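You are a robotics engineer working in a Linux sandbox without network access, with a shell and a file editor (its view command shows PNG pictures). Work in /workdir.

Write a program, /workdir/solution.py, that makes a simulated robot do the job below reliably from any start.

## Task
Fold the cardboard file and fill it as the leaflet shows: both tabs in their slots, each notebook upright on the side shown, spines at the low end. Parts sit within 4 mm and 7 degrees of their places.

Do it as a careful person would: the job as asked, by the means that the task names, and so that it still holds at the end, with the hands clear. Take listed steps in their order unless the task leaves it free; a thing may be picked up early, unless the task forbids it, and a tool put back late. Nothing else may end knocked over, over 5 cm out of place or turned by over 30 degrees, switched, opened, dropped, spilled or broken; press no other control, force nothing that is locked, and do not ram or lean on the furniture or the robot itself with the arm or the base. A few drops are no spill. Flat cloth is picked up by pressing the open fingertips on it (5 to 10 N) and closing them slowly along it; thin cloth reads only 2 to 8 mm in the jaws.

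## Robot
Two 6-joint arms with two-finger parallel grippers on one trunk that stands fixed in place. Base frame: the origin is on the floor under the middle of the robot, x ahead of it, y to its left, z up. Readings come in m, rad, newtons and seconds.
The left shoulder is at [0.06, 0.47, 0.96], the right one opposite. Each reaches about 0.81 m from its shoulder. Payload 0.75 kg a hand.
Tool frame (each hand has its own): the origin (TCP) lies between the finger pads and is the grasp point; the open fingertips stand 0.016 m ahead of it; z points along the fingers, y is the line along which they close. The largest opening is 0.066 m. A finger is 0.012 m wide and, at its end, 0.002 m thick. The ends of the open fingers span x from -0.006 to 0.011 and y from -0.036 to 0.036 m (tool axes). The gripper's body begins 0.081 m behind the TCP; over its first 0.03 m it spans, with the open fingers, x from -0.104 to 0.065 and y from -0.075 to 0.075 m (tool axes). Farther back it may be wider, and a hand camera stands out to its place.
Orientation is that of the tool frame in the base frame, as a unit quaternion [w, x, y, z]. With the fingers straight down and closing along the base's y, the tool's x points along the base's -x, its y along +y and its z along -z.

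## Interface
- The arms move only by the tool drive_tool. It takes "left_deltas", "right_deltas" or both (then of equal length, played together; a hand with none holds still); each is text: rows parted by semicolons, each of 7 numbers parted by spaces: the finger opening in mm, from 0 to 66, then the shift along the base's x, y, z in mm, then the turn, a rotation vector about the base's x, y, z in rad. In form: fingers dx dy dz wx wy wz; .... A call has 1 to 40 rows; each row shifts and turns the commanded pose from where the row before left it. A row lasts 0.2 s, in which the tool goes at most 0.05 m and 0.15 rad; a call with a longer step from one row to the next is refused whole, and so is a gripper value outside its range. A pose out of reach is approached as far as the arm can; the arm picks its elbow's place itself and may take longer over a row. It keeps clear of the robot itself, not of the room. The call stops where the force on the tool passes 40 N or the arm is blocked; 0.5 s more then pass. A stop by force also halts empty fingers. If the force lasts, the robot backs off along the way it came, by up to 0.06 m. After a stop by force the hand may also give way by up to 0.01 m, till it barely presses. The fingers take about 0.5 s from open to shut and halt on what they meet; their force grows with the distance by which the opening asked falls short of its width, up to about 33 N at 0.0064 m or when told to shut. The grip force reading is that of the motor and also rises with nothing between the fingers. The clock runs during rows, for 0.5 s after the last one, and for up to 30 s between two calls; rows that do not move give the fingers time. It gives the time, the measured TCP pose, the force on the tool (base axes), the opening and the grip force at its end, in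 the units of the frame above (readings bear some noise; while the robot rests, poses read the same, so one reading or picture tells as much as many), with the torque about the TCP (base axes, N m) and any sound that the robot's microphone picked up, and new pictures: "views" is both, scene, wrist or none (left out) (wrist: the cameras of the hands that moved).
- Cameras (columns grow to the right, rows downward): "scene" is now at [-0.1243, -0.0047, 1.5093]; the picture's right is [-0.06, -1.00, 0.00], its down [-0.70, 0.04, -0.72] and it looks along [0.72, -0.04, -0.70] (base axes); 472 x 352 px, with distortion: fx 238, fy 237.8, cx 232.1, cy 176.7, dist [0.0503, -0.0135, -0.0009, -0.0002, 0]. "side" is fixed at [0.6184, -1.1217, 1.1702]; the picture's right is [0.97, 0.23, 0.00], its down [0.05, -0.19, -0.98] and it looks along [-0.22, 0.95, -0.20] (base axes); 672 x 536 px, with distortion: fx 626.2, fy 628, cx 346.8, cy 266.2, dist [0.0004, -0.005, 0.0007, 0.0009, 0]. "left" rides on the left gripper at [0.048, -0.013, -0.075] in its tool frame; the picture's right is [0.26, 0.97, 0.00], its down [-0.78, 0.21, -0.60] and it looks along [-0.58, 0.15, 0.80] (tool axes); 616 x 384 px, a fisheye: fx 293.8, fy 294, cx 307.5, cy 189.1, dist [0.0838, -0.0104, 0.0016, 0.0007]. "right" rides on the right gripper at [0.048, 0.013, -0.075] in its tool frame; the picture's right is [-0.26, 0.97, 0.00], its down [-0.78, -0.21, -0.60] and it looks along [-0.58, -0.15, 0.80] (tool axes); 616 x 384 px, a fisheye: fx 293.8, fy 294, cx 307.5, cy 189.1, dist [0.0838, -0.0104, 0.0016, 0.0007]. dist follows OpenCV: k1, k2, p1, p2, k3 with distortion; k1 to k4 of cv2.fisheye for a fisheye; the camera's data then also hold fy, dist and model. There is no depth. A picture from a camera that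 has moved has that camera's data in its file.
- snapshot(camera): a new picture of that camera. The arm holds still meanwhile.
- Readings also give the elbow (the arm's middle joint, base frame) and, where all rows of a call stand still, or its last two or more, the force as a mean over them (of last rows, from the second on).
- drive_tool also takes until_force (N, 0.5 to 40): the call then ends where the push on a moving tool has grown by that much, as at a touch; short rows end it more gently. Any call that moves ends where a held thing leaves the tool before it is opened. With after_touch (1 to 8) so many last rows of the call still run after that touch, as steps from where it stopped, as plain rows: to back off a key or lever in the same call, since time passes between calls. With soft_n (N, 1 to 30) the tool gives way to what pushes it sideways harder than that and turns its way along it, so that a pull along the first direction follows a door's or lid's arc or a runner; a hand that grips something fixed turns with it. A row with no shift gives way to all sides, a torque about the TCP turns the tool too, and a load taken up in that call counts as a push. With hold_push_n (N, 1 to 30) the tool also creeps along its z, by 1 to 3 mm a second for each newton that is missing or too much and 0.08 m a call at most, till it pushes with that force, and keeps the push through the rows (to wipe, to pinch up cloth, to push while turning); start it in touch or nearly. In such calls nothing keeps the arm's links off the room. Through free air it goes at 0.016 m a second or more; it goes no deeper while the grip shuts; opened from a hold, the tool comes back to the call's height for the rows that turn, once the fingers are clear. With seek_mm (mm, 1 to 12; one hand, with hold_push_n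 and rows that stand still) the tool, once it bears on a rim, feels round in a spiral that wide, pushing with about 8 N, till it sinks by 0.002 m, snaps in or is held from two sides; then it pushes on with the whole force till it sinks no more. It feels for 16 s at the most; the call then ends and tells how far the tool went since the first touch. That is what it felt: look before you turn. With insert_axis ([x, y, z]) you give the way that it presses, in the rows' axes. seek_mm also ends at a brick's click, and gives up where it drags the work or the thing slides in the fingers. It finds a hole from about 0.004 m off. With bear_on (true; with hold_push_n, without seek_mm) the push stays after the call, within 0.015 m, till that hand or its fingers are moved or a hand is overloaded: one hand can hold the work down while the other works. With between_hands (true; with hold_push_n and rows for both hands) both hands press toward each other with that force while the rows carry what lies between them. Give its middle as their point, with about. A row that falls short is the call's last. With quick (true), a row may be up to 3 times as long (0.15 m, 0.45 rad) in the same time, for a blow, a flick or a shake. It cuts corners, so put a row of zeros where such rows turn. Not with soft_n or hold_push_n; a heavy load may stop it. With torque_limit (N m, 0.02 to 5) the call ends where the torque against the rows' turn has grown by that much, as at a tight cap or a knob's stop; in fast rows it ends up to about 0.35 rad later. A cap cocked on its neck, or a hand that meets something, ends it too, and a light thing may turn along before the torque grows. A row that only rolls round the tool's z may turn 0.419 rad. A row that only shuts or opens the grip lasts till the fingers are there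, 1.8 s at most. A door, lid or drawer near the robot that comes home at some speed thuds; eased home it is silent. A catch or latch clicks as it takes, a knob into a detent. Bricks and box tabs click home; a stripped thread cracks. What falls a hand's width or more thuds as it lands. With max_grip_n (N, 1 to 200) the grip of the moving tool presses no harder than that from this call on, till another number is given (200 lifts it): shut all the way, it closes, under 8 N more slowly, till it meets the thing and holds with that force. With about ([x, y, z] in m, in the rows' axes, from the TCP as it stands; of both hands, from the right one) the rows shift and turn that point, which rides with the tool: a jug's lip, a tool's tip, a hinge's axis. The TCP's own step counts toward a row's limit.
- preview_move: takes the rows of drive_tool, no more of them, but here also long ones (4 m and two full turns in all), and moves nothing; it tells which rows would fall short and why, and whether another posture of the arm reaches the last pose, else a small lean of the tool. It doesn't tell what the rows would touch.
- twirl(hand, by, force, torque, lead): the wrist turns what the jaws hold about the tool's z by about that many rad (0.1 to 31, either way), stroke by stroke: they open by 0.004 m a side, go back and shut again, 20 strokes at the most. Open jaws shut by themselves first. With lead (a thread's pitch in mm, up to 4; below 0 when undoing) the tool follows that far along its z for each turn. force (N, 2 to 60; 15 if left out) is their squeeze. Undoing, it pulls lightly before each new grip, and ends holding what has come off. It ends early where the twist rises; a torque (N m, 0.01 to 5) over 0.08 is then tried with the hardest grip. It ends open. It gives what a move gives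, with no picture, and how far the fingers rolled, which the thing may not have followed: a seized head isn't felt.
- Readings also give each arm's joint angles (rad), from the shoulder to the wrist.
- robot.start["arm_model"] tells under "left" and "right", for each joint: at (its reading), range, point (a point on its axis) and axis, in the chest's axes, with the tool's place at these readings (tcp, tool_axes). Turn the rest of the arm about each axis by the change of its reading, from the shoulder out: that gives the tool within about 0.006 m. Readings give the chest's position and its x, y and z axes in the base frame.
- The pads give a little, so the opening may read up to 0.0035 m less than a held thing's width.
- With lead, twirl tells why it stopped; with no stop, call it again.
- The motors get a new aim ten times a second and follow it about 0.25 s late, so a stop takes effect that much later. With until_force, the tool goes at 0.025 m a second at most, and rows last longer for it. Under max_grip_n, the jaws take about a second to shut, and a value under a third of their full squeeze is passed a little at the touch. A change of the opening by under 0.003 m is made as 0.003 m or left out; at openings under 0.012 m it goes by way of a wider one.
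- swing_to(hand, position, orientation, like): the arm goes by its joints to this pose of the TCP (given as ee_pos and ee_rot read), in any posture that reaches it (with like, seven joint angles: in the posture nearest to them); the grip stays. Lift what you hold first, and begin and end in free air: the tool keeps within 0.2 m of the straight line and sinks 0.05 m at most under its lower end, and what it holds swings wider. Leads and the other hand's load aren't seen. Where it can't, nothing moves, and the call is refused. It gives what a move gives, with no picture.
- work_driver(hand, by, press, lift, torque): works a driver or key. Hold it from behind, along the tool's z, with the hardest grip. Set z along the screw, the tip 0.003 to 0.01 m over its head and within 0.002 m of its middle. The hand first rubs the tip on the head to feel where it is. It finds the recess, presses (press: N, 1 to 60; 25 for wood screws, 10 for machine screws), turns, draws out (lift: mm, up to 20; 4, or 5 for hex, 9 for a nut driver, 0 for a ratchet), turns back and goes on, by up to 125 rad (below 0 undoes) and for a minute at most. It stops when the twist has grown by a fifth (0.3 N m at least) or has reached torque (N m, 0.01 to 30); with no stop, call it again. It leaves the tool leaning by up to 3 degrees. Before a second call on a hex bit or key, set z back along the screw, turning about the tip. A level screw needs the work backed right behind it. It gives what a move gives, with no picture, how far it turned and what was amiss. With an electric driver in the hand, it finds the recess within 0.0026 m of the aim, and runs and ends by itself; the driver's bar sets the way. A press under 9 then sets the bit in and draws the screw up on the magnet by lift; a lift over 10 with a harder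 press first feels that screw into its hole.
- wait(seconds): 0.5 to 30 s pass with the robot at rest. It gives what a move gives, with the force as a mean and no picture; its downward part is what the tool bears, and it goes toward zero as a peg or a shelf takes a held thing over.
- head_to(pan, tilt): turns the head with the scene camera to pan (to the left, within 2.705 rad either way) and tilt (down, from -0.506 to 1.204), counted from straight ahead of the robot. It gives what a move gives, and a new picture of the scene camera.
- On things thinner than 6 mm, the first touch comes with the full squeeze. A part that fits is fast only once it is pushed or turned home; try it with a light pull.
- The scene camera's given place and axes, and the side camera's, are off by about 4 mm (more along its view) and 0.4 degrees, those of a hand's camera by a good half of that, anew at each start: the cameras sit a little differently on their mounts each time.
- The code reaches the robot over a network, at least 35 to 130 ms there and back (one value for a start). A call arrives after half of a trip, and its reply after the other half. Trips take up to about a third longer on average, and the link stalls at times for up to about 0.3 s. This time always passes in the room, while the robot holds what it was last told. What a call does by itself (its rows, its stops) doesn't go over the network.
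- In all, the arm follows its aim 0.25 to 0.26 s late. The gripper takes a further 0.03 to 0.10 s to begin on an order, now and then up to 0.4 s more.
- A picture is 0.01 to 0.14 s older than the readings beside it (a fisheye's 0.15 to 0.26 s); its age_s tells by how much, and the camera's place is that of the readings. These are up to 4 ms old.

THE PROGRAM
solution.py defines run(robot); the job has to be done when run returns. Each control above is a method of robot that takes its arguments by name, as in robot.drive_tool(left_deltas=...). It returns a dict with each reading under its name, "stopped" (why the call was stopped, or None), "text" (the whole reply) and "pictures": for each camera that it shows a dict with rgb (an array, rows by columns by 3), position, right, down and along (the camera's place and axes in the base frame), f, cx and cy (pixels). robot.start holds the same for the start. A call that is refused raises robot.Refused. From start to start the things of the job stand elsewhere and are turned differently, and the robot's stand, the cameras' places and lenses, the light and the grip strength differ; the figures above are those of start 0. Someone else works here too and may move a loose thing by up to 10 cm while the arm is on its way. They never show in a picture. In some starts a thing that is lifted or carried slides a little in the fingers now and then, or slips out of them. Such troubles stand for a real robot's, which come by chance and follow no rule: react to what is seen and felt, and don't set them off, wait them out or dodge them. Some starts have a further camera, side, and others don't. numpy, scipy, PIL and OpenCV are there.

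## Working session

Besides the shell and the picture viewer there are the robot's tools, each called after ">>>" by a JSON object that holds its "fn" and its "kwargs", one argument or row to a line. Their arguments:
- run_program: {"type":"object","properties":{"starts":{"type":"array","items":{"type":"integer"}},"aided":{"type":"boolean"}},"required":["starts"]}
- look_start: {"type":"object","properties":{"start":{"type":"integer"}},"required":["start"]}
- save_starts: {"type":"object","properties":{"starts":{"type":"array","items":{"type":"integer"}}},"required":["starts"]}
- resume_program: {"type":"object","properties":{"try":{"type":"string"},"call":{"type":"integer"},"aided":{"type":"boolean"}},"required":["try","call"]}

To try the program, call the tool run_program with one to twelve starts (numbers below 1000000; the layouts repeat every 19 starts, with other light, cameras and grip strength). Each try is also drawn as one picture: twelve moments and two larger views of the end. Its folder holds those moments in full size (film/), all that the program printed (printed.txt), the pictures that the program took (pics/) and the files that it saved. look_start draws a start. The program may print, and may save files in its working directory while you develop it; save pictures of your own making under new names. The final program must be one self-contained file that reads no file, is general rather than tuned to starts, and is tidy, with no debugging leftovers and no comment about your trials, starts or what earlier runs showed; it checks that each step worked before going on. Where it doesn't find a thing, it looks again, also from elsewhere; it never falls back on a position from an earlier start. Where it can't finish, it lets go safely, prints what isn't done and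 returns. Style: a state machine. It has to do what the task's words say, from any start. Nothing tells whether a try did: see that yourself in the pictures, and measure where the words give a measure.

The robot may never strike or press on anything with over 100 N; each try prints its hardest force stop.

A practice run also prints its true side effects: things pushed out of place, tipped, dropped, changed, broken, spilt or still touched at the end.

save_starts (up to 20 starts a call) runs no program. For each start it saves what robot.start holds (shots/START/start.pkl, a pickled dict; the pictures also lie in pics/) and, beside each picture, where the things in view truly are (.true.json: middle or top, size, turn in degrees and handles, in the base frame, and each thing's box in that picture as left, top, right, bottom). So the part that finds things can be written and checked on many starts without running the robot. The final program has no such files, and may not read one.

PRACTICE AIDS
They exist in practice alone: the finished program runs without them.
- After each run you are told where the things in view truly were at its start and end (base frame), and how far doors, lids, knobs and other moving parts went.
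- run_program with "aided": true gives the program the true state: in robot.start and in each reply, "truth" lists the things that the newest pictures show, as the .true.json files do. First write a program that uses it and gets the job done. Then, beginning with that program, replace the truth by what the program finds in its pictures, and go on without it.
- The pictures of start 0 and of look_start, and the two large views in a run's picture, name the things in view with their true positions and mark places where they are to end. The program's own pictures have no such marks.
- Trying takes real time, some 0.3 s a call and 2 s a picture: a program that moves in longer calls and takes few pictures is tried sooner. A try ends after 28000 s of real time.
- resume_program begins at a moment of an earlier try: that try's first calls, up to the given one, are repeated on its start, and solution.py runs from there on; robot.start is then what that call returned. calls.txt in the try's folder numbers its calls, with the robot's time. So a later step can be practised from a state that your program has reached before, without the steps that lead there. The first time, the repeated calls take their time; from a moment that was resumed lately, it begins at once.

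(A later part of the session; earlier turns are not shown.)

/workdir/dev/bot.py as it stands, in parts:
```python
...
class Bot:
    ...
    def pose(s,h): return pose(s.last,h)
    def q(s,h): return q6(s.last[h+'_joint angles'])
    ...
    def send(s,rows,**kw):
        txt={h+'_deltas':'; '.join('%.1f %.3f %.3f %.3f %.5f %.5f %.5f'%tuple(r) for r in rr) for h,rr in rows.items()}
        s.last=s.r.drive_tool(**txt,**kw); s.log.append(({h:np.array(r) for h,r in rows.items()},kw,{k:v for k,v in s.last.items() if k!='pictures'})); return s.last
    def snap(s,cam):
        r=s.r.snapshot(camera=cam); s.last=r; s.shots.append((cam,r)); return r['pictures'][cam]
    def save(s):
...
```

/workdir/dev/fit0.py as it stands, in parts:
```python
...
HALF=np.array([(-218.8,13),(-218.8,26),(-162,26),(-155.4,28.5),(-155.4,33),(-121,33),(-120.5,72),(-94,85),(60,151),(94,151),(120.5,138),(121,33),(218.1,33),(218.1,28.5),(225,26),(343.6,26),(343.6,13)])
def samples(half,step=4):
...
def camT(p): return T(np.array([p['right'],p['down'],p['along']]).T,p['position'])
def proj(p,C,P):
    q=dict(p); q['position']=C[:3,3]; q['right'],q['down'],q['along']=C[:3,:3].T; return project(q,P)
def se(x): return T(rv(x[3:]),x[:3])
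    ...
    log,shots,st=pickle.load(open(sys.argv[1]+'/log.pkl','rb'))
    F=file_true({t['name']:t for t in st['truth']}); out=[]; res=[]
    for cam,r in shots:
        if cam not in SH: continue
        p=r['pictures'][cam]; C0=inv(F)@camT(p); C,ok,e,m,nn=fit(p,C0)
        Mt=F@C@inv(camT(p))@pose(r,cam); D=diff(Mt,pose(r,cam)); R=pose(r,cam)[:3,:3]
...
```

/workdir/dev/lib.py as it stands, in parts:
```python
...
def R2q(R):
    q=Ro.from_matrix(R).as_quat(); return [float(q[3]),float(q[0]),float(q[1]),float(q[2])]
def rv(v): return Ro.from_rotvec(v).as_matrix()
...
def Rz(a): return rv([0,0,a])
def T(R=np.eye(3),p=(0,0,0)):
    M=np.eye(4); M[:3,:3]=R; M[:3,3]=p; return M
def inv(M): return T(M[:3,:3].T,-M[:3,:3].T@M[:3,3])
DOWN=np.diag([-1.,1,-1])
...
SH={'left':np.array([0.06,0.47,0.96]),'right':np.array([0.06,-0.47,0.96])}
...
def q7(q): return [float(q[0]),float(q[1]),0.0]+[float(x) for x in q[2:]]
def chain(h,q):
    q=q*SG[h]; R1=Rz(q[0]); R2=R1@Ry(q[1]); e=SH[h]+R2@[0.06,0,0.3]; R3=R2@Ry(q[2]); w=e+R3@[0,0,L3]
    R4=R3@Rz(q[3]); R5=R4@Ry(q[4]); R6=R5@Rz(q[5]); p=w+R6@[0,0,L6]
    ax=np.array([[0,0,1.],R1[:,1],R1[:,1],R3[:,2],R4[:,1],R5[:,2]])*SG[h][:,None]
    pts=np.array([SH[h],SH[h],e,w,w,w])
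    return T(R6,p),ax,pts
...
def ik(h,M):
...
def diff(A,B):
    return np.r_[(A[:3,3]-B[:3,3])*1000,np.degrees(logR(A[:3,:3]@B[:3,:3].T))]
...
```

```bash
cd /workdir; python3 - <<'EOF'
import re
s=open('dev/fit0.py').read()
s=s.replace("p=r['pictures'][cam]; C0","p=r['pictures'][cam]; M=camT(p)@inv(camT(st['pictures'][cam]))@pose(st,cam); r[cam+'_ee_pos']=M[:3,3]; r[cam+'_ee_rot']=R2q(M[:3,:3]); r[cam+'_joint angles']=q7([q for q in ik(cam,M) if q[4]>0][0]); C0")
s=s.replace("out=[]; res=[]","out=[]; res=[]; print(shots[1][1].keys(), shots[1][1]['text'])")
open('dev/fit0.py','w').write(s)
s=open('dev/bot.py').read()
s=s.replace("s.last=r; s.shots.append((cam,r))","s.shots.append((cam,{**s.last,**r}))")
open('dev/bot.py','w').write(s)
EOF
python3 dev/fit0.py runs/003_start5
```

```text
dict_keys(['stopped', 'text', 'taken', 'truth', 'pictures']) taken
left 219 0.31 [ 2.22  9.8  -7.9  -1.56  2.7   3.17] [8.03 1.5  9.83] [ 3.35 -0.11 -2.93] [ 0.96  0.45  1.66 -0.36  1.06 -0.23]
left 197 0.42 [ 5.27  0.66 -7.1  -4.17  1.92  0.71] [-7.2   2.59  4.47] [ 4.16  2.03 -0.22] [0.46 0.45 1.57 0.53 1.25 0.33]
left 140 0.25 [  1.18   5.61 -11.05  -1.36   3.08   2.38] [-0.23  4.55 11.59] [-0.04  3.44 -2.27] [ 1.04  0.46  1.49 -0.24  1.19  1.41]
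left 233 0.25 [-3.09  9.78 -9.57 -5.92  1.84  1.06] [7.03 8.48 8.69] [ 5.33 -2.94  1.56] [ 0.47  0.78  0.79  0.34  1.93 -0.28]
left 147 0.28 [-1.21  4.72 -0.42 -5.64  0.39  1.32] [-2.53  4.   -1.25] [3.45 4.54 1.07] [0.41 0.74 1.18 0.61 1.48 1.14]
left 150 0.27 [-1.84  5.01 -3.84 -4.95  2.54  2.88] [4.   3.37 3.98] [ 5.71 -2.38 -1.02] [ 0.59  0.75  1.09  0.25  1.58 -0.24]
left 260 0.26 [  8.38   5.43 -14.58  -2.44   2.26   2.59] [ 5.31  5.24 16.01] [ 2.35 -0.65 -3.44] [ 0.94 -0.03  2.18 -0.33  0.74 -0.07]
left 256 0.27 [  3.4    1.78 -10.03  -4.94   2.4    1.22] [-0.28  6.69  8.4 ] [ 4.9  -2.69 -0.65] [ 0.44  0.22  1.53  0.3   1.49 -0.51]
left 177 0.25 [16.85  9.27 -0.09 -1.8   6.16  1.69] [-17.21  -6.86   5.17] [-4.1   4.73 -2.2 ] [ 1.16  0.34  1.42 -0.3   1.26  2.14]
left 241 0.28 [-1.34 -5.96 -7.77 -2.64  1.59  1.65] [ 0.09 -3.87  9.1 ] [ 2.91  0.67 -1.81] [0.66 0.07 1.74 0.26 1.24 0.41]
left 130 0.21 [ 5.89  0.79  1.76 -4.67  1.55  1.18] [-4.58 -2.3  -3.49] [ 4.27  2.67 -0.44] [0.42 0.53 1.61 0.67 1.16 0.43]
left 170 0.28 [ 8.8   9.63 -6.57 -0.1   3.58  3.01] [-7.05  2.71 12.5 ] [-3.85  2.18 -1.53] [ 1.34  0.68  1.33 -0.63  1.35  2.32]
left 127 0.26 [-3.3  -0.31 -9.08 -1.74  1.62  0.59] [-0.35  3.91  8.84] [-1.19  1.93 -0.92] [0.79 0.45 1.35 0.07 1.2  2.17]
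left 123 0.3 [  6.23   9.61 -14.19  -1.74   1.52   2.67] [-12.99   2.89  12.47] [-0.33  1.1  -3.34] [ 0.86  0.24  1.92 -0.08  0.6   2.09]
left 147 0.25 [ 8.67 -3.1  -6.01 -1.61  2.41  3.1 ] [-6.77 -1.68  8.5 ] [ 0.53  1.01 -4.09] [ 0.79 -0.06  2.25  0.29  0.51  0.82]
left 185 0.27 [ 3.23  9.61 -5.87 -3.36  3.92  0.63] [0.94 7.74 8.73] [4.95 1.09 1.15] [ 0.95  0.9   0.65 -0.16  1.95  0.28]
left 109 0.28 [-3.58  0.27 -3.73 -2.27  2.05  0.15] [1.66 2.51 4.22] [-0.6   2.98  0.39] [0.81 0.89 0.83 0.03 1.6  1.84]
left 239 0.31 [-2.6   1.51 -3.65 -3.94  1.74  1.95] [ 1.92 -0.64  4.28] [ 2.13 -4.21 -0.25] [ 0.48  0.8   0.95  0.27  1.73 -0.98]
left 236 0.32 [ 8.26 -5.59 -4.31 -4.24  1.33  1.42] [-9.29  3.25  4.59] [ 3.95 -2.28 -0.96] [ 0.28  0.21  1.87  0.57  1.21 -0.65]
left 234 0.26 [-0.99 -0.41 -9.67 -2.01  2.5   1.29] [1.6  0.68 9.57] [ 2.    2.25 -1.7 ] [0.92 0.09 1.69 0.02 1.23 0.87]
left 229 0.43 [ 2.39  7.75 -9.11 -2.24  3.69  2.56] [ 2.59  3.3  11.46] [ 4.18  2.29 -1.61] [ 1.2   0.47  1.28 -0.33  1.64  0.53]
left 154 0.26 [19.99  8.89  3.27 -2.05  6.67  2.  ] [-16.64 -14.38   2.42] [-5.1   3.53 -3.78] [ 1.08  0.13  1.8  -0.29  0.9   2.35]
right 217 0.26 [  4.58   0.22 -10.67  -2.26  -1.38   0.82] [-4.41 -0.79 10.72] [ 0.17 -2.02 -1.89] [ 1.1   0.43  1.41 -0.1   0.81  2.23]
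right 186 0.23 [ 8.44  1.45 -6.42 -0.38 -0.17 -0.21] [-5.21  1.23  9.27] [ 0.34 -0.33  0.01] [ 1.34  0.45  1.37 -0.38  1.01  1.81]
right 201 0.25 [ 5.1   3.87 -9.35 -1.23 -1.17  0.87] [-3.51  0.38 10.76] [ 1.2   0.52 -1.38] [ 1.27  0.49  1.44 -0.52  1.08  0.05]
right 233 0.25 [ 1.18  4.15 -6.87 -1.46 -0.77  1.09] [-1.28 -0.73  7.98] [ 0.71  1.28 -1.32] [ 0.75  0.3   1.73  0.4   0.85 -0.72]
right 197 0.27 [  2.21  -1.17 -10.24  -0.48  -1.14   1.16] [-3.85 -5.15  8.35] [ 0.69 -0.58 -1.43] [0.8  0.74 1.11 0.46 1.13 0.65]
right 166 0.26 [ 6.06  2.64 -9.7  -1.16 -0.56  0.14] [-3.8  -1.67 10.98] [ 1.19  0.24 -0.45] [ 1.09  0.53  1.4  -0.11  0.97  0.52]
right 256 0.25 [  1.64   5.32 -12.08  -1.78  -1.82   1.04] [-3.77 -0.48 12.75] [ 2.4  -0.42 -1.28] [0.81 0.45 1.31 0.35 1.26 0.26]
right 204 0.26 [ 1.25  3.79 -8.77 -1.64 -0.79  0.93] [-4.43 -1.16  8.47] [ 1.9  -0.42 -0.62] [0.65 0.74 1.09 0.7  1.3  0.51]
right 234 0.24 [ 7.39  4.08 -7.66 -1.05 -1.23  0.63] [-2.18 -1.5  11.09] [ 0.88 -0.33 -1.46] [ 1.3   0.22  2.12 -0.98  0.42  1.51]
right 173 0.29 [  0.94   1.77 -10.26  -2.03  -1.62   1.34] [-3.02 -2.96  9.56] [ 0.51 -1.72 -2.31] [0.92 0.43 1.6  0.38 0.57 1.64]
right 240 0.26 [  3.1    0.81 -13.3   -1.46  -1.21   0.97] [-1.95 -1.9  13.4 ] [-0.02 -1.43 -1.58] [ 1.17  0.64  0.92 -0.14  1.24  2.12]
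right 229 0.27 [  3.98   0.55 -11.33  -1.82  -1.22   0.71] [-2.6   0.26 11.74] [ 0.09 -1.9  -1.3 ] [ 1.12  0.81  0.67 -0.08  1.38  2.09]
right 173 0.26 [ 6.91  0.38 -5.16 -1.32 -0.18  0.32] [-2.81  2.34  7.81] [ 0.65 -0.78 -0.91] [ 1.34  0.81  0.95 -0.49  1.21  2.24]
right 169 0.26 [ 5.03  2.66 -3.95 -2.43  0.32  0.9 ] [-5.42  1.74  3.95] [ 2.55  0.35 -0.43] [0.86 0.76 1.08 0.35 1.15 0.83]
right 218 0.24 [ 1.73  5.49 -8.02 -1.43 -0.92  0.51] [-4.11 -1.88  8.77] [ 1.47  0.9  -0.44] [ 0.67  0.59  1.23  0.45  1.32 -0.44]
right 150 0.25 [ 5.54 -0.15 -5.32 -1.22 -1.    1.18] [-2.81 -1.19  7.05] [ 0.34 -0.7  -1.81] [ 1.29  0.56  1.54 -0.59  0.73  1.89]
right 241 0.26 [  1.67   3.38 -13.73  -1.52  -1.97   0.41] [-3.14  0.87 13.86] [ 2.29 -0.93 -0.5 ] [1.   0.82 0.58 0.08 1.7  0.5 ]
right 194 0.23 [ 3.16  3.91 -8.04 -1.93 -1.17  0.62] [-4.76 -0.89  8.16] [ 2.22  0.48 -0.58] [0.88 0.71 1.   0.23 1.37 0.14]
right 210 0.25 [ 4.18  5.63 -7.7  -1.52 -0.87  0.54] [-4.02 -0.56  9.59] [ 0.87  1.1  -1.18] [ 1.1   0.32  1.74 -0.31  0.77 -0.13]
right 197 0.29 [  4.78   0.51 -12.48  -1.16  -1.68   0.99] [-2.3  -2.69 12.89] [ 1.28 -1.17 -1.47] [ 1.1   0.54  1.24 -0.05  1.11  0.88]
right 231 0.24 [  1.76   3.71 -11.55  -2.34  -1.73   1.62] [-1.98 -0.7  12.07] [ 0.53 -2.18 -2.47] [0.95 0.41 1.36 0.23 0.92 1.85]
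right 141 0.23 [ 2.69  0.15 -4.57 -1.21 -0.98  0.48] [-2.66  0.03  4.59] [ 0.49 -1.25 -0.92] [0.99 0.61 1.25 0.14 0.91 1.55]
```

```bash
cd /workdir; cat > dev/an2.py <<'EOF'
import sys; sys.path.insert(0,'/workdir/dev')
from fit0 import *
F,out=pickle.load(open('runs/003_start5/fits.pkl','rb'))
P,N,I=samples(HALF)
# per-edge offset and slope
edges=sorted(set(I)); B=np.zeros((len(P),2*len(edges)))
for k,e in enumerate(edges):
    a,b=HALF[e],HALF[e+1]; t=((P[:,:2]*1000*np.c_[np.ones(len(P)),np.sign(P[:,1])]-a)@(b-a))/((b-a)@(b-a))
    B[:,2*k]=(I==e)*(1-t); B[:,2*k+1]=(I==e)*t
y=np.zeros(B.shape[1]); Cs=[o[2] for o in out]; bias=0
for it in range(6):
    H=np.eye(len(y)+1)*0.05; g=np.r_[-0.05*y,0]; tot=[]
    for i,(cam,r,_,ok,m,nn) in enumerate(out):
        p=r['pictures'][cam]; Pp=P+N*(B@y)[:,None]/1000
        f=lambda x,Q=Pp:((proj(p,Cs[i]@se(x),Q[ok])-m[ok])*nn[ok]).sum(1)+bias
        s=least_squares(f,np.zeros(6),loss='cauchy',f_scale=.4,x_scale=[.001]*3+[.003]*3); Cs[i]=Cs[i]@se(s.x)
        e=f(np.zeros(6)); w=1/np.sqrt(1+(e/.4)**2); tot+=list(abs(e))
        Jp=np.array([(f(np.eye(6)[k]*1e-5)-e)/1e-5 for k in range(6)]).T*w[:,None]
        Jy=np.c_[(f(np.zeros(6),Pp+N*1e-3)-e)[:,None]*B[ok],np.ones(ok.sum())]*w[:,None]
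        Jy=Jy-Jp@np.linalg.lstsq(Jp,Jy,rcond=None)[0]; H+=Jy.T@Jy; g-=Jy.T@(e*w)
    for k,e in enumerate(edges):
        if e in (0,15):
            for j in (2*k,2*k+1): H[j,j]+=300; g[j]-=300*y[j]
    d=np.linalg.solve(H,g); y+=d[:-1]; bias+=d[-1]; print(np.median(tot),bias)
for k,e in enumerate(edges): print(HALF[e],HALF[e+1],y[2*k:2*k+2])
pickle.dump((F,[(o[0],o[1],C) for o,C in zip(out,Cs)]),open('runs/003_start5/fits2.pkl','wb'))
# mean rectified image
X,Y=np.meshgrid(np.arange(-0.23,0.36,0.0003),np.arange(0.16,-0.01,-0.0003)); st=[]
for (cam,r,*_),C in zip(out,Cs):
  for sg in (1,-1):
    p=r['pictures'][cam]; uv=proj(p,C,np.stack([X,Y*sg,X*0+0.0015],-1)).astype(np.float32)
    im=cv2.remap(p['rgb'],uv[...,0],uv[...,1],cv2.INTER_CUBIC).mean(2).astype(np.float32); im[im<90]=np.nan; st.append(im.astype(np.float16))
im=np.nanmedian(np.array(st),0).astype(np.float32); im=np.clip((im-130)*2.4,0,255).astype(np.uint8); im=cv2.cvtColor(im,cv2.COLOR_GRAY2RGB)
for x in range(-220,360,10): cv2.line(im,(round((x+230)/.3),0),(round((x+230)/.3),20 if x%50==0 else 8),(255,0,0))
for yy in range(0,160,10): cv2.line(im,(0,round((160-yy)/.3)),(20 if yy%50==0 else 8,round((160-yy)/.3)),(255,0,0))
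cv2.imwrite('dev/a.png',im)
EOF
python3 dev/an2.py 2>&1 | grep -v Warn
```

```text
0.2538135409369633 0.1855767521812586
0.11670895693337446 0.20637686402767316
0.1082356591024092 0.2115667615730424
0.10764489776070443 0.21281827313806134
0.1077487314950295 0.21313241921985607
0.107732211329673 0.21321343763417275
[-218.8   13. ] [-218.8   26. ] [-0. -0.]
[-218.8   26. ] [-162.   26.] [-0.53  2.58]
[-155.4   33. ] [-121.   33.] [-0.13  0.18]
[-121.   33.] [-120.5   72. ] [0.43 1.12]
[-120.5   72. ] [-94.  85.] [3.54 2.49]
[-94.  85.] [ 60. 151.] [4.05 1.68]
[ 60. 151.] [ 94. 151.] [1.37 1.17]
[ 94. 151.] [120.5 138. ] [-0.7   0.75]
[120.5 138. ] [121.  33.] [0.8  0.26]
[121.  33.] [218.1  33. ] [0.06 0.03]
[225.  26.] [343.6  26. ] [ 2.75 -0.21]
[343.6  26. ] [343.6  13. ] [-0. -0.]
```

View /workdir/dev/a.png

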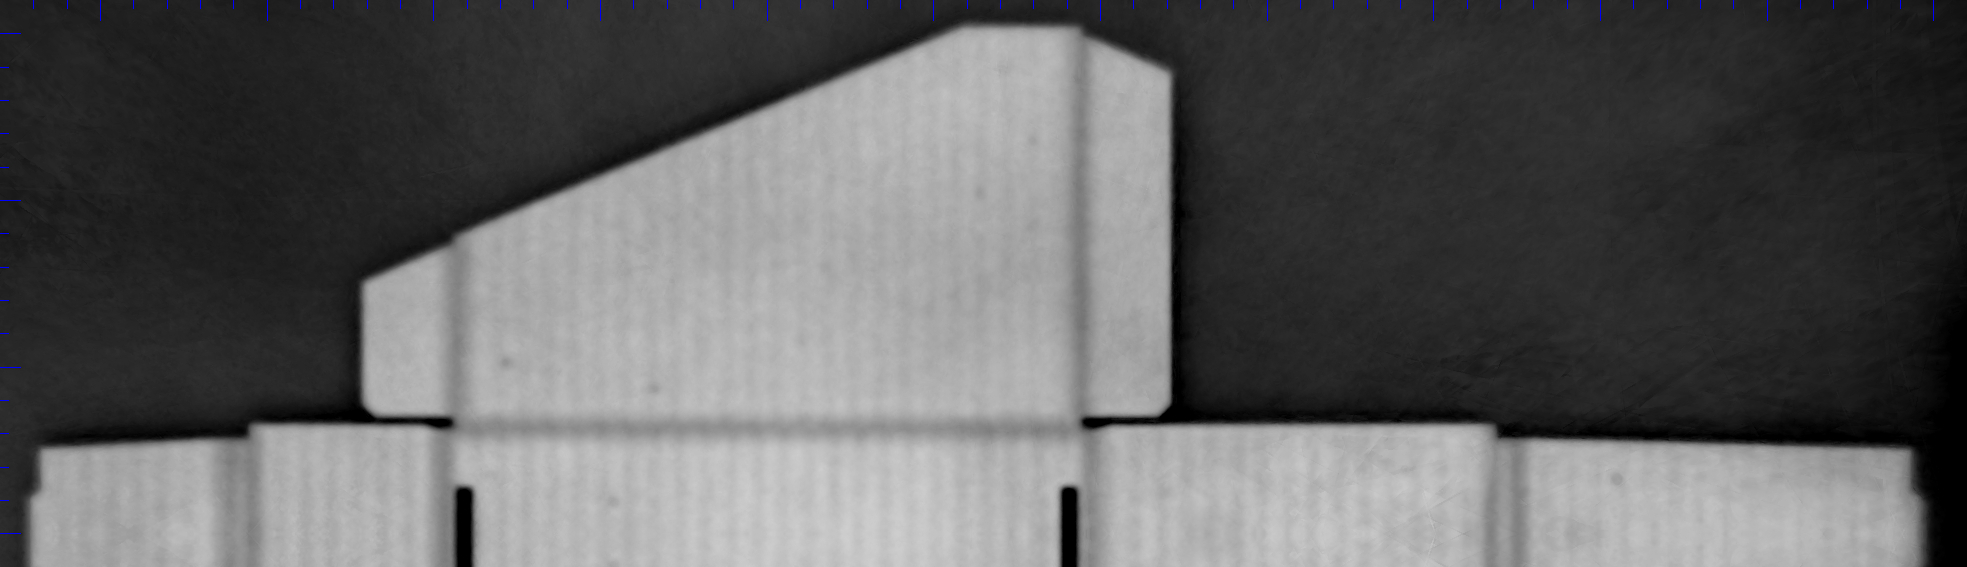

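```bash
cd /workdir; cat > dev/an3.py <<'EOF'
import sys; sys.path.insert(0,'/workdir/dev')
from fit0 import *
F,out=pickle.load(open('runs/003_start5/fits2.pkl','rb'))
def torque(h,q,com=(-0.015,0,-0.13),mh=0.9):
    M,ax,pts=chain(h,q); g=np.array([0,0,-9.81]); t=np.zeros(6)
    for k,p,m in [(2,.6*pts[2]+.4*pts[1],0.8),(3,.5*pts[3]+.5*pts[2],0.75),(6,M[:3,3]+M[:3,:3]@com,mh)]:
        t[:k]+=(ax[:k]*np.cross(p-pts[:k],g*m)).sum(1)
    return t
for h in SH:
    D=[(q6(r[h+'_joint angles']),inv(pose(r,h))@camT(r['pictures'][h]),F@C) for cam,r,C in out if cam==h]
    def res(x,show=False):
        e=[]
        for q,Mo,C in D:
            t=torque(h,q); dq=x[:6]+x[6:12]*t+x[12:18]*np.tanh(t/0.02)
            Cm=T(p=x[24:27])@fk(h,q+dq)@Mo@se(x[18:24]); d=diff(Cm,C); e.append(d*[1,1,1,4,4,4])
            if show:
                Mt=C@inv(Mo@se(x[18:24])); qq=min(ik(h,Mt),key=lambda z:abs(z-q).sum()); print(d,'|',np.degrees(qq-q),t)
        return np.r_[np.ravel(e),x[:6]/.05,x[6:12]/.1,x[12:18]/.05,x[18:21]/.002,x[21:24]/.004,x[24:27]/.002]
    s=least_squares(res,np.zeros(27),loss='soft_l1'); x=s.x
    print(h,'off',np.degrees(x[:6]),'comp',np.degrees(x[6:12]),'lash',np.degrees(x[12:18]),'mount',x[18:21]*1000,np.degrees(x[21:24]),x[24:]*1000); res(x,True)
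EOF
python3 dev/an3.py
```

```text
left off [-1.26  0.05 -0.42  3.27  1.24 -0.22] comp [ 0.    0.    0.11  0.61 -0.31 -0.01] lash [ 0.    0.05 -0.42  0.07  0.14 -0.16] mount [-0.03 -5.19  3.86] [-0.47 -0.15 -0.1 ] [ 1.18 -0.01  2.46]
[-0.35 -4.4  -1.22 -0.18  0.03 -0.31] | [-1.76 -0.55 -0.1   3.33  1.72 -0.3 ] [ 0.    7.18  3.34  0.12  0.09 -0.04]
[ 1.5   1.33  2.23 -0.6   0.46  0.5 ] | [-0.9   0.14 -0.85  2.26  1.33 -0.09] [ 0.    7.28  3.45 -0.22  0.01  0.05]
[-0.43 -1.37  1.54  0.17 -0.42 -0.13] | [-1.65  0.04 -0.47  3.97  1.42 -0.62] [ 0.    7.41  3.52  0.24  0.01 -0.01]
[-0.65  0.14 -0.28  0.18 -0.06 -0.17] | [-1.39  0.68 -1.98  3.41  2.    0.06] [ 0.    8.94  3.65 -0.24 -0.09  0.05]
[-0.76 -1.98 -0.79  0.87  0.18  0.49] | [-1.61  0.3  -1.19  3.53  1.8  -0.97] [ 0.    8.6   3.43 -0.23 -0.12 -0.  ]
[-0.14  0.23 -0.67  0.19 -0.36 -1.31] | [-1.59  0.13 -0.98  3.72  1.54  0.66] [ 0.    8.77  3.57 -0.18 -0.05  0.04]
[ 0.3   0.2   0.06  0.02  0.05 -0.44] | [-1.38 -0.02 -0.86  3.37  1.81  0.14] [ 0.    4.48  3.42  0.08  0.25 -0.04]
[-0.31 -0.17 -0.02  0.29  0.06 -0.45] | [-1.5   0.17 -0.99  3.33  1.62 -0.1 ] [ 0.    6.34  3.75 -0.24  0.04  0.04]
[-0.58  0.36  0.85 -0.07 -0.07  0.21] | [-1.48  0.32 -1.08  3.64  1.63 -0.93] [ 0.    6.97  3.7   0.28 -0.    0.03]
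[ 0.39  2.4   0.13 -0.13  0.06 -0.52] | [-1.03  0.28 -1.13  2.9   1.63  0.58] [ 0.    5.51  3.82 -0.09  0.17  0.03]
[ 2.85 -0.42 -5.01 -0.19  0.48  0.41] | [-1.14 -0.94 -0.48  2.43  1.66  0.07] [ 0.    7.47  3.22 -0.23 -0.04  0.05]
[ 0.41 -0.05  2.16 -0.15  0.26  0.07] | [-1.27  0.18 -0.6   3.3   1.32 -0.39] [ 0.    8.18  3.25  0.4  -0.23  0.02]
[ 5.07  3.45  4.23 -0.79  1.12  0.88] | [-0.4   0.14 -0.29  1.96  0.87 -0.05] [0.   7.52 3.67 0.07 0.01 0.01]
[-0.45 -1.97  0.09  0.45  0.12 -0.11] | [-1.68 -0.25 -0.31  3.94  1.1  -1.02] [0.   6.   3.29 0.12 0.16 0.05]
[-1.2  -0.06 -0.51 -0.15 -0.18 -0.61] | [-1.51 -0.02 -1.05  2.59  2.05  0.78] [0.   4.26 3.41 0.03 0.33 0.06]
[ 0.49  1.7   0.83 -0.29  0.15  0.2 ] | [-1.13  1.12 -2.62  3.03  2.43 -0.29] [ 0.    9.33  3.66  0.14 -0.09 -0.03]
[1.25 0.62 0.26 0.12 0.17 1.06] | [-1.2   0.35 -1.31  3.18  1.66 -1.03] [ 0.    9.21  3.57  0.11 -0.14 -0.02]
[ 0.94  0.33 -0.79 -0.2   0.31 -0.56] | [-1.26 -0.06 -0.79  2.97  1.27  0.31] [ 0.    8.94  3.55 -0.27 -0.14  0.06]
[-2.38 -0.11 -0.76 -0.01 -0.11  0.26] | [-1.37  0.5  -1.7   2.76  2.1  -0.08] [ 0.    5.87  3.37 -0.32 -0.03  0.07]
[-0.27  0.25 -0.43 -0.   -0.15 -0.07] | [-1.45  0.25 -1.13  3.51  2.   -0.4 ] [0.   5.66 3.84 0.09 0.16 0.02]
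[-0.71 -1.76 -0.04  0.92 -0.27 -0.88] | [-1.83 -0.52 -0.04  4.17  0.68  0.28] [ 0.    7.63  3.67  0.26 -0.04 -0.05]
[-0.19 -0.33 -0.55 -0.1  -0.03  0.5 ] | [-1.56  0.04 -0.99  3.86  1.88 -1.49] [0.   5.69 3.65 0.23 0.1  0.05]
right off [ 0.07 -0.    0.75 -1.16  0.31 -0.55] comp [-0.    0.01 -0.35 -0.23  0.74  0.66] lash [ 0.   -0.    0.75  0.17 -0.3  -0.22] mount [ 0.19 -1.23  4.13] [-0.26 -0.01 -0.02] [-0.57  1.57 -0.94]
[-1.54  1.34 -0.31  0.3   0.13  0.03] | [ 0.04  0.25 -0.13 -1.27  0.48 -0.69] [0.   7.6  3.84 0.15 0.22 0.06]
[-1.62 -0.52  0.9  -0.73 -0.61  0.98] | [-0.07  0.37  0.13 -0.64 -0.43  0.31] [0.   7.67 3.81 0.31 0.13 0.04]
[ 0.7   0.91  0.92  0.25  0.02 -0.22] | [ 0.28  0.29  0.2  -1.14  0.12 -0.34] [ 0.    7.82  3.74  0.23  0.16 -0.06]
[-0.48  0.75 -1.01 -0.01 -0.04  0.11] | [ 0.15  0.12  0.1  -1.32  0.19 -0.46] [ 0.    6.69  3.64 -0.21  0.22  0.02]
[-0.17  0.87 -1.1  -0.2   0.06 -0.06] | [ 0.14  0.05  0.18 -1.16 -0.03 -0.84] [ 0.    8.97  3.82 -0.15  0.17  0.05]
[-1.09 -0.5   0.66 -0.08 -0.43  0.51] | [ 0.01  0.59 -0.39 -0.62  0.4  -0.3 ] [0.   8.03 3.76 0.11 0.25 0.  ]
[ 1.13 -1.43  1.08  0.18  0.45 -0.14] | [ 0.58  0.27  0.06 -1.77 -0.29 -0.39] [ 0.    7.76  3.88 -0.16  0.18  0.05]
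[-0.51  0.23 -1.59 -0.23 -0.07  0.09] | [ 0.15  0.15 -0.04 -1.03  0.03 -0.61] [ 0.    8.92  3.77 -0.3   0.06  0.07]
[-1.38  0.51 -0.24 -0.02 -0.02  0.35] | [ 0.02  0.32  0.18 -1.13  0.22 -0.25] [0.   5.68 3.07 0.2  0.06 0.01]
[ 0.36  0.52 -0.43 -0.03  0.46 -0.17] | [ 0.28  0.1   0.26 -1.57 -0.2  -0.65] [ 0.    7.41  3.66 -0.    0.27  0.06]
[ 2.03 -0.24  1.89 -0.14  0.03 -0.35] | [ 0.35  0.19  0.49 -1.01 -0.51 -0.71] [0.   8.64 3.89 0.2  0.14 0.05]
[ 1.06 -0.58  0.43  0.11  0.26 -0.18] | [ 0.36  0.53 -0.48 -1.32  0.26 -0.67] [0.   9.25 3.84 0.16 0.11 0.04]
[-1.03  0.08  0.46 -0.17 -0.44  0.15] | [-0.02  0.53 -0.44 -0.57  0.27 -0.83] [0.   9.15 3.73 0.37 0.01 0.05]
[ 0.47 -0.08 -0.3  -0.    0.1   0.07] | [ 0.29  0.18  0.06 -1.43 -0.01 -0.46] [ 0.    9.02  3.81 -0.08  0.17  0.04]
[-0.31 -0.91 -0.85 -0.1   0.07  0.47] | [ 0.26  0.2  -0.07 -1.22 -0.18 -0.15] [ 0.    8.3   3.79 -0.29  0.1   0.05]
[ 0.53  0.49  0.64  0.14  0.18 -0.05] | [ 0.29  0.35  0.09 -1.37  0.22 -0.42] [0.   7.85 3.45 0.3  0.08 0.04]
[ 1.76 -1.27  1.16  0.25  0.44  0.11] | [ 0.54  0.42 -0.18 -1.6   0.04 -0.18] [0.   9.28 3.84 0.01 0.14 0.01]
[ 0.29 -1.41 -1.37  0.23  0.11  0.02] | [ 0.4   0.54 -0.84 -1.58  0.65 -0.23] [ 0.    8.93  3.88 -0.11  0.16  0.03]
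[-1.07 -0.62 -0.46  0.26 -0.1   0.1 ] | [ 0.16  0.56 -0.47 -0.96  0.72 -0.33] [ 0.    6.77  3.64  0.07  0.29 -0.04]
[ 1.1   0.42  0.93  0.13  0.24 -0.14] | [ 0.37  0.21  0.2  -1.35 -0.   -0.45] [0.   8.21 3.91 0.12 0.23 0.02]
[ 1.05 -0.58  0.27  0.21  0.53 -0.72] | [ 0.38  0.35 -0.18 -1.5   0.14 -1.12] [0.   7.58 3.9  0.01 0.22 0.04]
[-0.79  1.18 -5.17 -0.52 -0.09  0.62] | [ 0.07 -0.35  0.2  -0.84  0.11 -0.14] [0.   8.45 3.81 0.06 0.22 0.05]
```

```bash
cd /workdir; cat > solution.py <<'EOF'
import sys; sys.path.insert(0,'/workdir/dev')
from bot import *
def run(robot):
    b=Bot(robot); rng=np.random.default_rng(1); data=[]
    def move(G,v=0.03):
        rows={h:b.rows(b.cmd[h],[G[h]],66,v) for h in G}; n=max(len(r) for r in rows.values())
        rows={h:[list(np.r_[66,np.sum(r,0)[1:]/n])]*n for h,r in rows.items()}
        for i in range(0,n,40): r=b.send({h:x[i:i+40] for h,x in rows.items()})
        w=robot.wait(seconds=0.7); b.last=w
        for h in G:
            data.append((h,b.cmd[h],G[h],{k:v for k,v in r.items() if k!='pictures'},w)); b.cmd[h]=G[h]
    move({h:T(DOWN,[*b.cmd[h][:2,3],1.1]) for h in SH})
    move({'left':T(DOWN,[0.35,0.55,1.05]),'right':T(DOWN,[0.35,-0.55,1.1])})
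    for k in range(36):
        G={}
        for h in SH:
            while True:
                a=rng.uniform(0.15,0.7)*(1 if h=='left' else -1); rr=rng.uniform(0.3,0.7)
                R=Rz(a)@rv([rng.uniform(-0.7,0.7),rng.uniform(-0.9,0.2),0])@Rz(rng.uniform(-1,1))@DOWN
                M=T(R,SH[h]+[rr*np.cos(a),rr*np.sin(a),rng.uniform(0.0,0.1)+(0.05 if h=='right' else -0.03)])
                if k%3==2: M=T(rv(rng.normal(0,0.05,3))@b.cmd[h][:3,:3],b.cmd[h][:3,3]+rng.normal(0,0.012,3))
                qs=[q for q in ik(h,M) if q[4]>0.3 and abs(q[3])<1.3 and abs(q[5])<2.7 and q[2]>0.5]
                if qs and M[0,3]<0.62: break
            G[h]=M
        move(G,0.03 if k%2 else 0.012)
    pickle.dump(data,open('servo.pkl','wb'))
EOF
```

```text
(no output)
```

>>> {"fn": "run_program", "kwargs": {
  "starts": [5,13,17]
}}

```text
start 5: the program ran to its end; ended at 153 s after 76 calls; force stops 0; side effects: none; picture: runs/004_start5/film.png
truly, at the start (base frame, m): cardboard file middle [0.419, 0.108, 0.741], turned -96.0 degrees; orange notebook middle [0.377, -0.295, 0.842], turned -5.0 degrees; green notebook middle [0.371, -0.367, 0.855], turned -5.0 degrees; cardboard file first side middle [0.337, 0.104, 0.741], turned to -0.0 degrees (shut 90.0, open 0.0); cardboard file first side tall ear middle [0.319, 0.01, 0.741], turned to 0.0 degrees (shut 90.0, open 0.0); cardboard file tall outer wall middle [0.403, -0.049, 0.741], turned to 0.0 degrees (shut 90.0, open 0.0); notebook rack middle [0.374, -0.331, 0.775], turned -95.0 degrees; cardboard file second side middle [0.499, 0.088, 0.741], turned to -0.0 degrees (shut 90.0, open 0.0); cardboard file first side low ear middle [0.372, 0.22, 0.741], turned to 0.0 degrees (shut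 90.0, open 0.0); cardboard file second side tall ear middle [0.498, -0.008, 0.741], turned to 0.0 degrees (shut 90.0, open 0.0); cardboard file tall wall top middle [0.397, -0.113, 0.741], turned to -0.0 degrees (shut 90.0, open 0.0); cardboard file low outer wall middle [0.432, 0.234, 0.741], turned to 0.0 degrees (shut 90.0, open 0.0); cardboard file tall inner wall middle [0.391, -0.175, 0.741], turned to -0.0 degrees (shut 90.0, open 0.0); cardboard file second side low ear middle [0.488, 0.209, 0.741], turned to 0.0 degrees (shut 90.0, open 0.0); cardboard file low wall top middle [0.435, 0.266, 0.741], turned to -0.0 degrees (shut 90.0, open 0.0); cardboard file low inner wall middle [0.438, 0.297, 0.741], turned to -0.0 degrees (shut 90.0, open 0.0)
truly, at the end (base frame, m): cardboard file middle [0.419, 0.108, 0.741], turned -96.0 degrees; orange notebook middle [0.377, -0.295, 0.842], turned -5.0 degrees; green notebook middle [0.371, -0.367, 0.855], turned -5.0 degrees; blue plug middle [0.482, -0.779, 0.746], turned 0.0 degrees; green plug middle [0.58, -0.777, 0.746], turned 0.0 degrees; cardboard file low inner wall middle [0.438, 0.297, 0.741], turned to -0.0 degrees (shut 90.0, open 0.0); cardboard file low wall top middle [0.435, 0.266, 0.741], turned to -0.0 degrees (shut 90.0, open 0.0); green plug middle [0.632, -0.785, 0.746], turned 0.0 degrees; cardboard file low outer wall middle [0.432, 0.234, 0.741], turned to 0.0 degrees (shut 90.0, open 0.0); cardboard file first side low ear middle [0.372, 0.22, 0.741], turned to 0.0 degrees (shut 90.0, open 0.0); notebook rack middle [0.374, -0.331, 0.775], turned -95.0 degrees; cardboard file second side low ear middle [0.488, 0.209, 0.741], turned to 0.0 degrees (shut 90.0, open 0.0)
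truly, parts that move: cardboard file first side turns from 90 (shut) to 0 (open) degrees: -0 at the start, -0 to -0 on the way, -0 at the end; cardboard file first side tall ear turns from 90 (shut) to 0 (open) degrees: 0 at the start, 0 to 0 on the way, 0 at the end; cardboard file tall outer wall turns from 90 (shut) to 0 (open) degrees: 0 at the start, 0 to 0 on the way, 0 at the end; cardboard file second side turns from 90 (shut) to 0 (open) degrees: -0 at the start, -0 to -0 on the way, -0 at the end; cardboard file first side low ear turns from 90 (shut) to 0 (open) degrees: 0 at the start, 0 to 0 on the way, 0 at the end; cardboard file second side tall ear turns from 90 (shut) to 0 (open) degrees: 0 at the start, 0 to 0 on the way, 0 at the end; cardboard file tall wall top turns from 90 (shut) to 0 (open) degrees: -0 at the start, -0 to -0 on the way, -0 at the end; cardboard file low outer wall turns from 90 (shut) to 0 (open) degrees: 0 at the start, 0 to 0 on the way, 0 at the end

start 13: the program ran to its end; ended at 157 s after 76 calls; force stops 1, the hardest at 47 N; side effects: none; picture: runs/004_start13/film.png
truly, at the start (base frame, m): cardboard file middle [0.403, 0.194, 0.741], turned -73.0 degrees; orange notebook middle [0.687, -0.124, 0.842], turned 24.0 degrees; green notebook middle [0.716, -0.19, 0.855], turned 24.0 degrees; cardboard file first side middle [0.328, 0.159, 0.741], turned to -0.0 degrees (shut 90.0, open 0.0); cardboard file first side tall ear middle [0.348, 0.065, 0.741], turned to 0.0 degrees (shut 90.0, open 0.0); cardboard file tall outer wall middle [0.449, 0.043, 0.741], turned to 0.0 degrees (shut 90.0, open 0.0); cardboard file first side low ear middle [0.316, 0.279, 0.741], turned to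 0.0 degrees (shut 90.0, open 0.0); cardboard file second side middle [0.484, 0.206, 0.741], turned to -0.0 degrees (shut 90.0, open 0.0); cardboard file second side tall ear middle [0.52, 0.117, 0.741], turned to 0.0 degrees (shut 90.0, open 0.0); cardboard file low outer wall middle [0.366, 0.315, 0.741], turned to 0.0 degrees (shut 90.0, open 0.0); cardboard file tall inner wall middle [0.485, -0.078, 0.741], turned to -0.0 degrees (shut 90.0, open 0.0); cardboard file tall wall top middle [0.467, -0.019, 0.741], turned to -0.0 degrees (shut 90.0, open 0.0); cardboard file second side low ear middle [0.428, 0.313, 0.741], turned to 0.0 degrees (shut 90.0, open 0.0); cardboard file low wall top middle [0.357, 0.346, 0.741], turned to -0.0 degrees (shut 90.0, open 0.0); cardboard file low inner wall middle [0.348, 0.376, 0.741], turned to -0.0 degrees (shut 90.0, open 0.0); notebook rack middle [0.701, -0.157, 0.775], turned -66.0 degrees
truly, at the end (base frame, m): cardboard file middle [0.403, 0.194, 0.741], turned -73.0 degrees; orange notebook middle [0.687, -0.124, 0.842], turned 24.0 degrees; green notebook middle [0.716, -0.19, 0.855], turned 24.0 degrees; blue cloth middle [0.459, 0.672, 0.761], its own corners [[0.413, 0.766, 0.741], [0.438, 0.656, 0.741], [0.512, 0.544, 0.741], [0.497, 0.773, 0.744]], 24% lying open; cardboard file low inner wall middle [0.348, 0.376, 0.741], turned to -0.0 degrees (shut 90.0, open 0.0); cardboard file low wall top middle [0.357, 0.346, 0.741], turned to -0.0 degrees (shut 90.0, open 0.0); cardboard file low outer wall middle [0.366, 0.315, 0.741], turned to 0.0 degrees (shut 90.0, open 0.0); cardboard file second side low ear middle [0.428, 0.313, 0.741], turned to 0.0 degrees (shut 90.0, open 0.0); cardboard file first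 side low ear middle [0.316, 0.279, 0.741], turned to 0.0 degrees (shut 90.0, open 0.0); file leaflet middle [0.689, 0.343, 0.873], turned -49.0 degrees; cardboard file second side middle [0.484, 0.206, 0.741], turned to -0.0 degrees (shut 90.0, open 0.0)
truly, parts that move: cardboard file first side turns from 90 (shut) to 0 (open) degrees: -0 at the start, -0 to -0 on the way, -0 at the end; cardboard file first side tall ear turns from 90 (shut) to 0 (open) degrees: 0 at the start, 0 to 0 on the way, 0 at the end; cardboard file tall outer wall turns from 90 (shut) to 0 (open) degrees: 0 at the start, 0 to 0 on the way, 0 at the end; cardboard file first side low ear turns from 90 (shut) to 0 (open) degrees: 0 at the start, 0 to 0 on the way, 0 at the end; cardboard file second side turns from 90 (shut) to 0 (open) degrees: -0 at the start, -0 to -0 on the way, -0 at the end; cardboard file second side tall ear turns from 90 (shut) to 0 (open) degrees: 0 at the start, 0 to 0 on the way, 0 at the end; cardboard file low outer wall turns from 90 (shut) to 0 (open) degrees: 0 at the start, 0 to 0 on the way, 0 at the end; cardboard file tall inner wall turns from 90 (shut) to 0 (open) degrees: -0 at the start, -0 to -0 on the way, -0 at the end

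start 17: the program ran to its end; ended at 154 s after 76 calls; force stops 0; side effects: none; picture: runs/004_start17/film.png
truly, at the start (base frame, m): cardboard file middle [0.476, 0.315, 0.741], turned -85.0 degrees; orange notebook middle [0.462, -0.075, 0.842], turned -27.0 degrees; green notebook middle [0.429, -0.139, 0.855], turned -27.0 degrees; cardboard file first side tall ear middle [0.395, 0.2, 0.741], turned to 0.0 degrees (shut 90.0, open 0.0); cardboard file first side middle [0.395, 0.297, 0.741], turned to -0.0 degrees (shut 90.0, open 0.0); blue plug middle [0.532, -0.529, 0.746], turned 0.0 degrees; cardboard file tall outer wall middle [0.489, 0.158, 0.741], turned to 0.0 degrees (shut 90.0, open 0.0); cardboard file first side low ear middle [0.408, 0.417, 0.741], turned to 0.0 degrees (shut 90.0, open 0.0); cardboard file tall wall top middle [0.495, 0.094, 0.741], turned to -0.0 degrees (shut 90.0, open 0.0); green plug middle [0.63, -0.527, 0.746], turned 0.0 degrees; cardboard file second side middle [0.558, 0.311, 0.741], turned to -0.0 degrees (shut 90.0, open 0.0); cardboard file low outer wall middle [0.465, 0.441, 0.741], turned to 0.0 degrees (shut 90.0, open 0.0); cardboard file second side tall ear middle [0.574, 0.216, 0.741], turned to 0.0 degrees (shut 90.0, open 0.0); cardboard file low wall top middle [0.462, 0.474, 0.741], turned to -0.0 degrees (shut 90.0, open 0.0); cardboard file second side low ear middle [0.525, 0.427, 0.741], turned to 0.0 degrees (shut 90.0, open 0.0); cardboard file tall inner wall middle [0.5, 0.032, 0.741], turned to -0.0 degrees (shut 90.0, open 0.0)
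truly, at the end (base frame, m): cardboard file middle [0.476, 0.315, 0.741], turned -85.0 degrees; orange notebook middle [0.462, -0.075, 0.842], turned -27.0 degrees; green notebook middle [0.429, -0.139, 0.855], turned -27.0 degrees; cardboard file low inner wall middle [0.459, 0.505, 0.741], turned to -0.0 degrees (shut 90.0, open 0.0); cardboard file low wall top middle [0.462, 0.474, 0.741], turned to -0.0 degrees (shut 90.0, open 0.0); cardboard file first side low ear middle [0.408, 0.417, 0.741], turned to 0.0 degrees (shut 90.0, open 0.0); cardboard file low outer wall middle [0.465, 0.441, 0.741], turned to 0.0 degrees (shut 90.0, open 0.0); cardboard file second side low ear middle [0.525, 0.427, 0.741], turned to 0.0 degrees (shut 90.0, open 0.0); blue plug middle [0.532, -0.529, 0.746], turned 0.0 degrees; cardboard file first side middle [0.395, 0.297, 0.741], turned to -0.0 degrees (shut 90.0, open 0.0); cardboard file second side middle [0.558, 0.311, 0.741], turned to -0.0 degrees (shut 90.0, open 0.0); green plug middle [0.63, -0.527, 0.746], turned 0.0 degrees; green plug middle [0.682, -0.535, 0.746], turned 0.0 degrees; cardboard file first side tall ear middle [0.395, 0.2, 0.741], turned to 0.0 degrees (shut 90.0, open 0.0)
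truly, parts that move: cardboard file first side tall ear turns from 90 (shut) to 0 (open) degrees: 0 at the start, 0 to 0 on the way, 0 at the end; cardboard file first side turns from 90 (shut) to 0 (open) degrees: -0 at the start, -0 to -0 on the way, -0 at the end; cardboard file tall outer wall turns from 90 (shut) to 0 (open) degrees: 0 at the start, 0 to 0 on the way, 0 at the end; cardboard file first side low ear turns from 90 (shut) to 0 (open) degrees: 0 at the start, 0 to 0 on the way, 0 at the end; cardboard file tall wall top turns from 90 (shut) to 0 (open) degrees: -0 at the start, -0 to -0 on the way, -0 at the end; cardboard file second side turns from 90 (shut) to 0 (open) degrees: -0 at the start, -0 to -0 on the way, -0 at the end; cardboard file low outer wall turns from 90 (shut) to 0 (open) degrees: 0 at the start, 0 to 0 on the way, 0 at the end; cardboard file second side tall ear turns from 90 (shut) to 0 (open) degrees: 0 at the start, 0 to 0 on the way, 0 at the end
```

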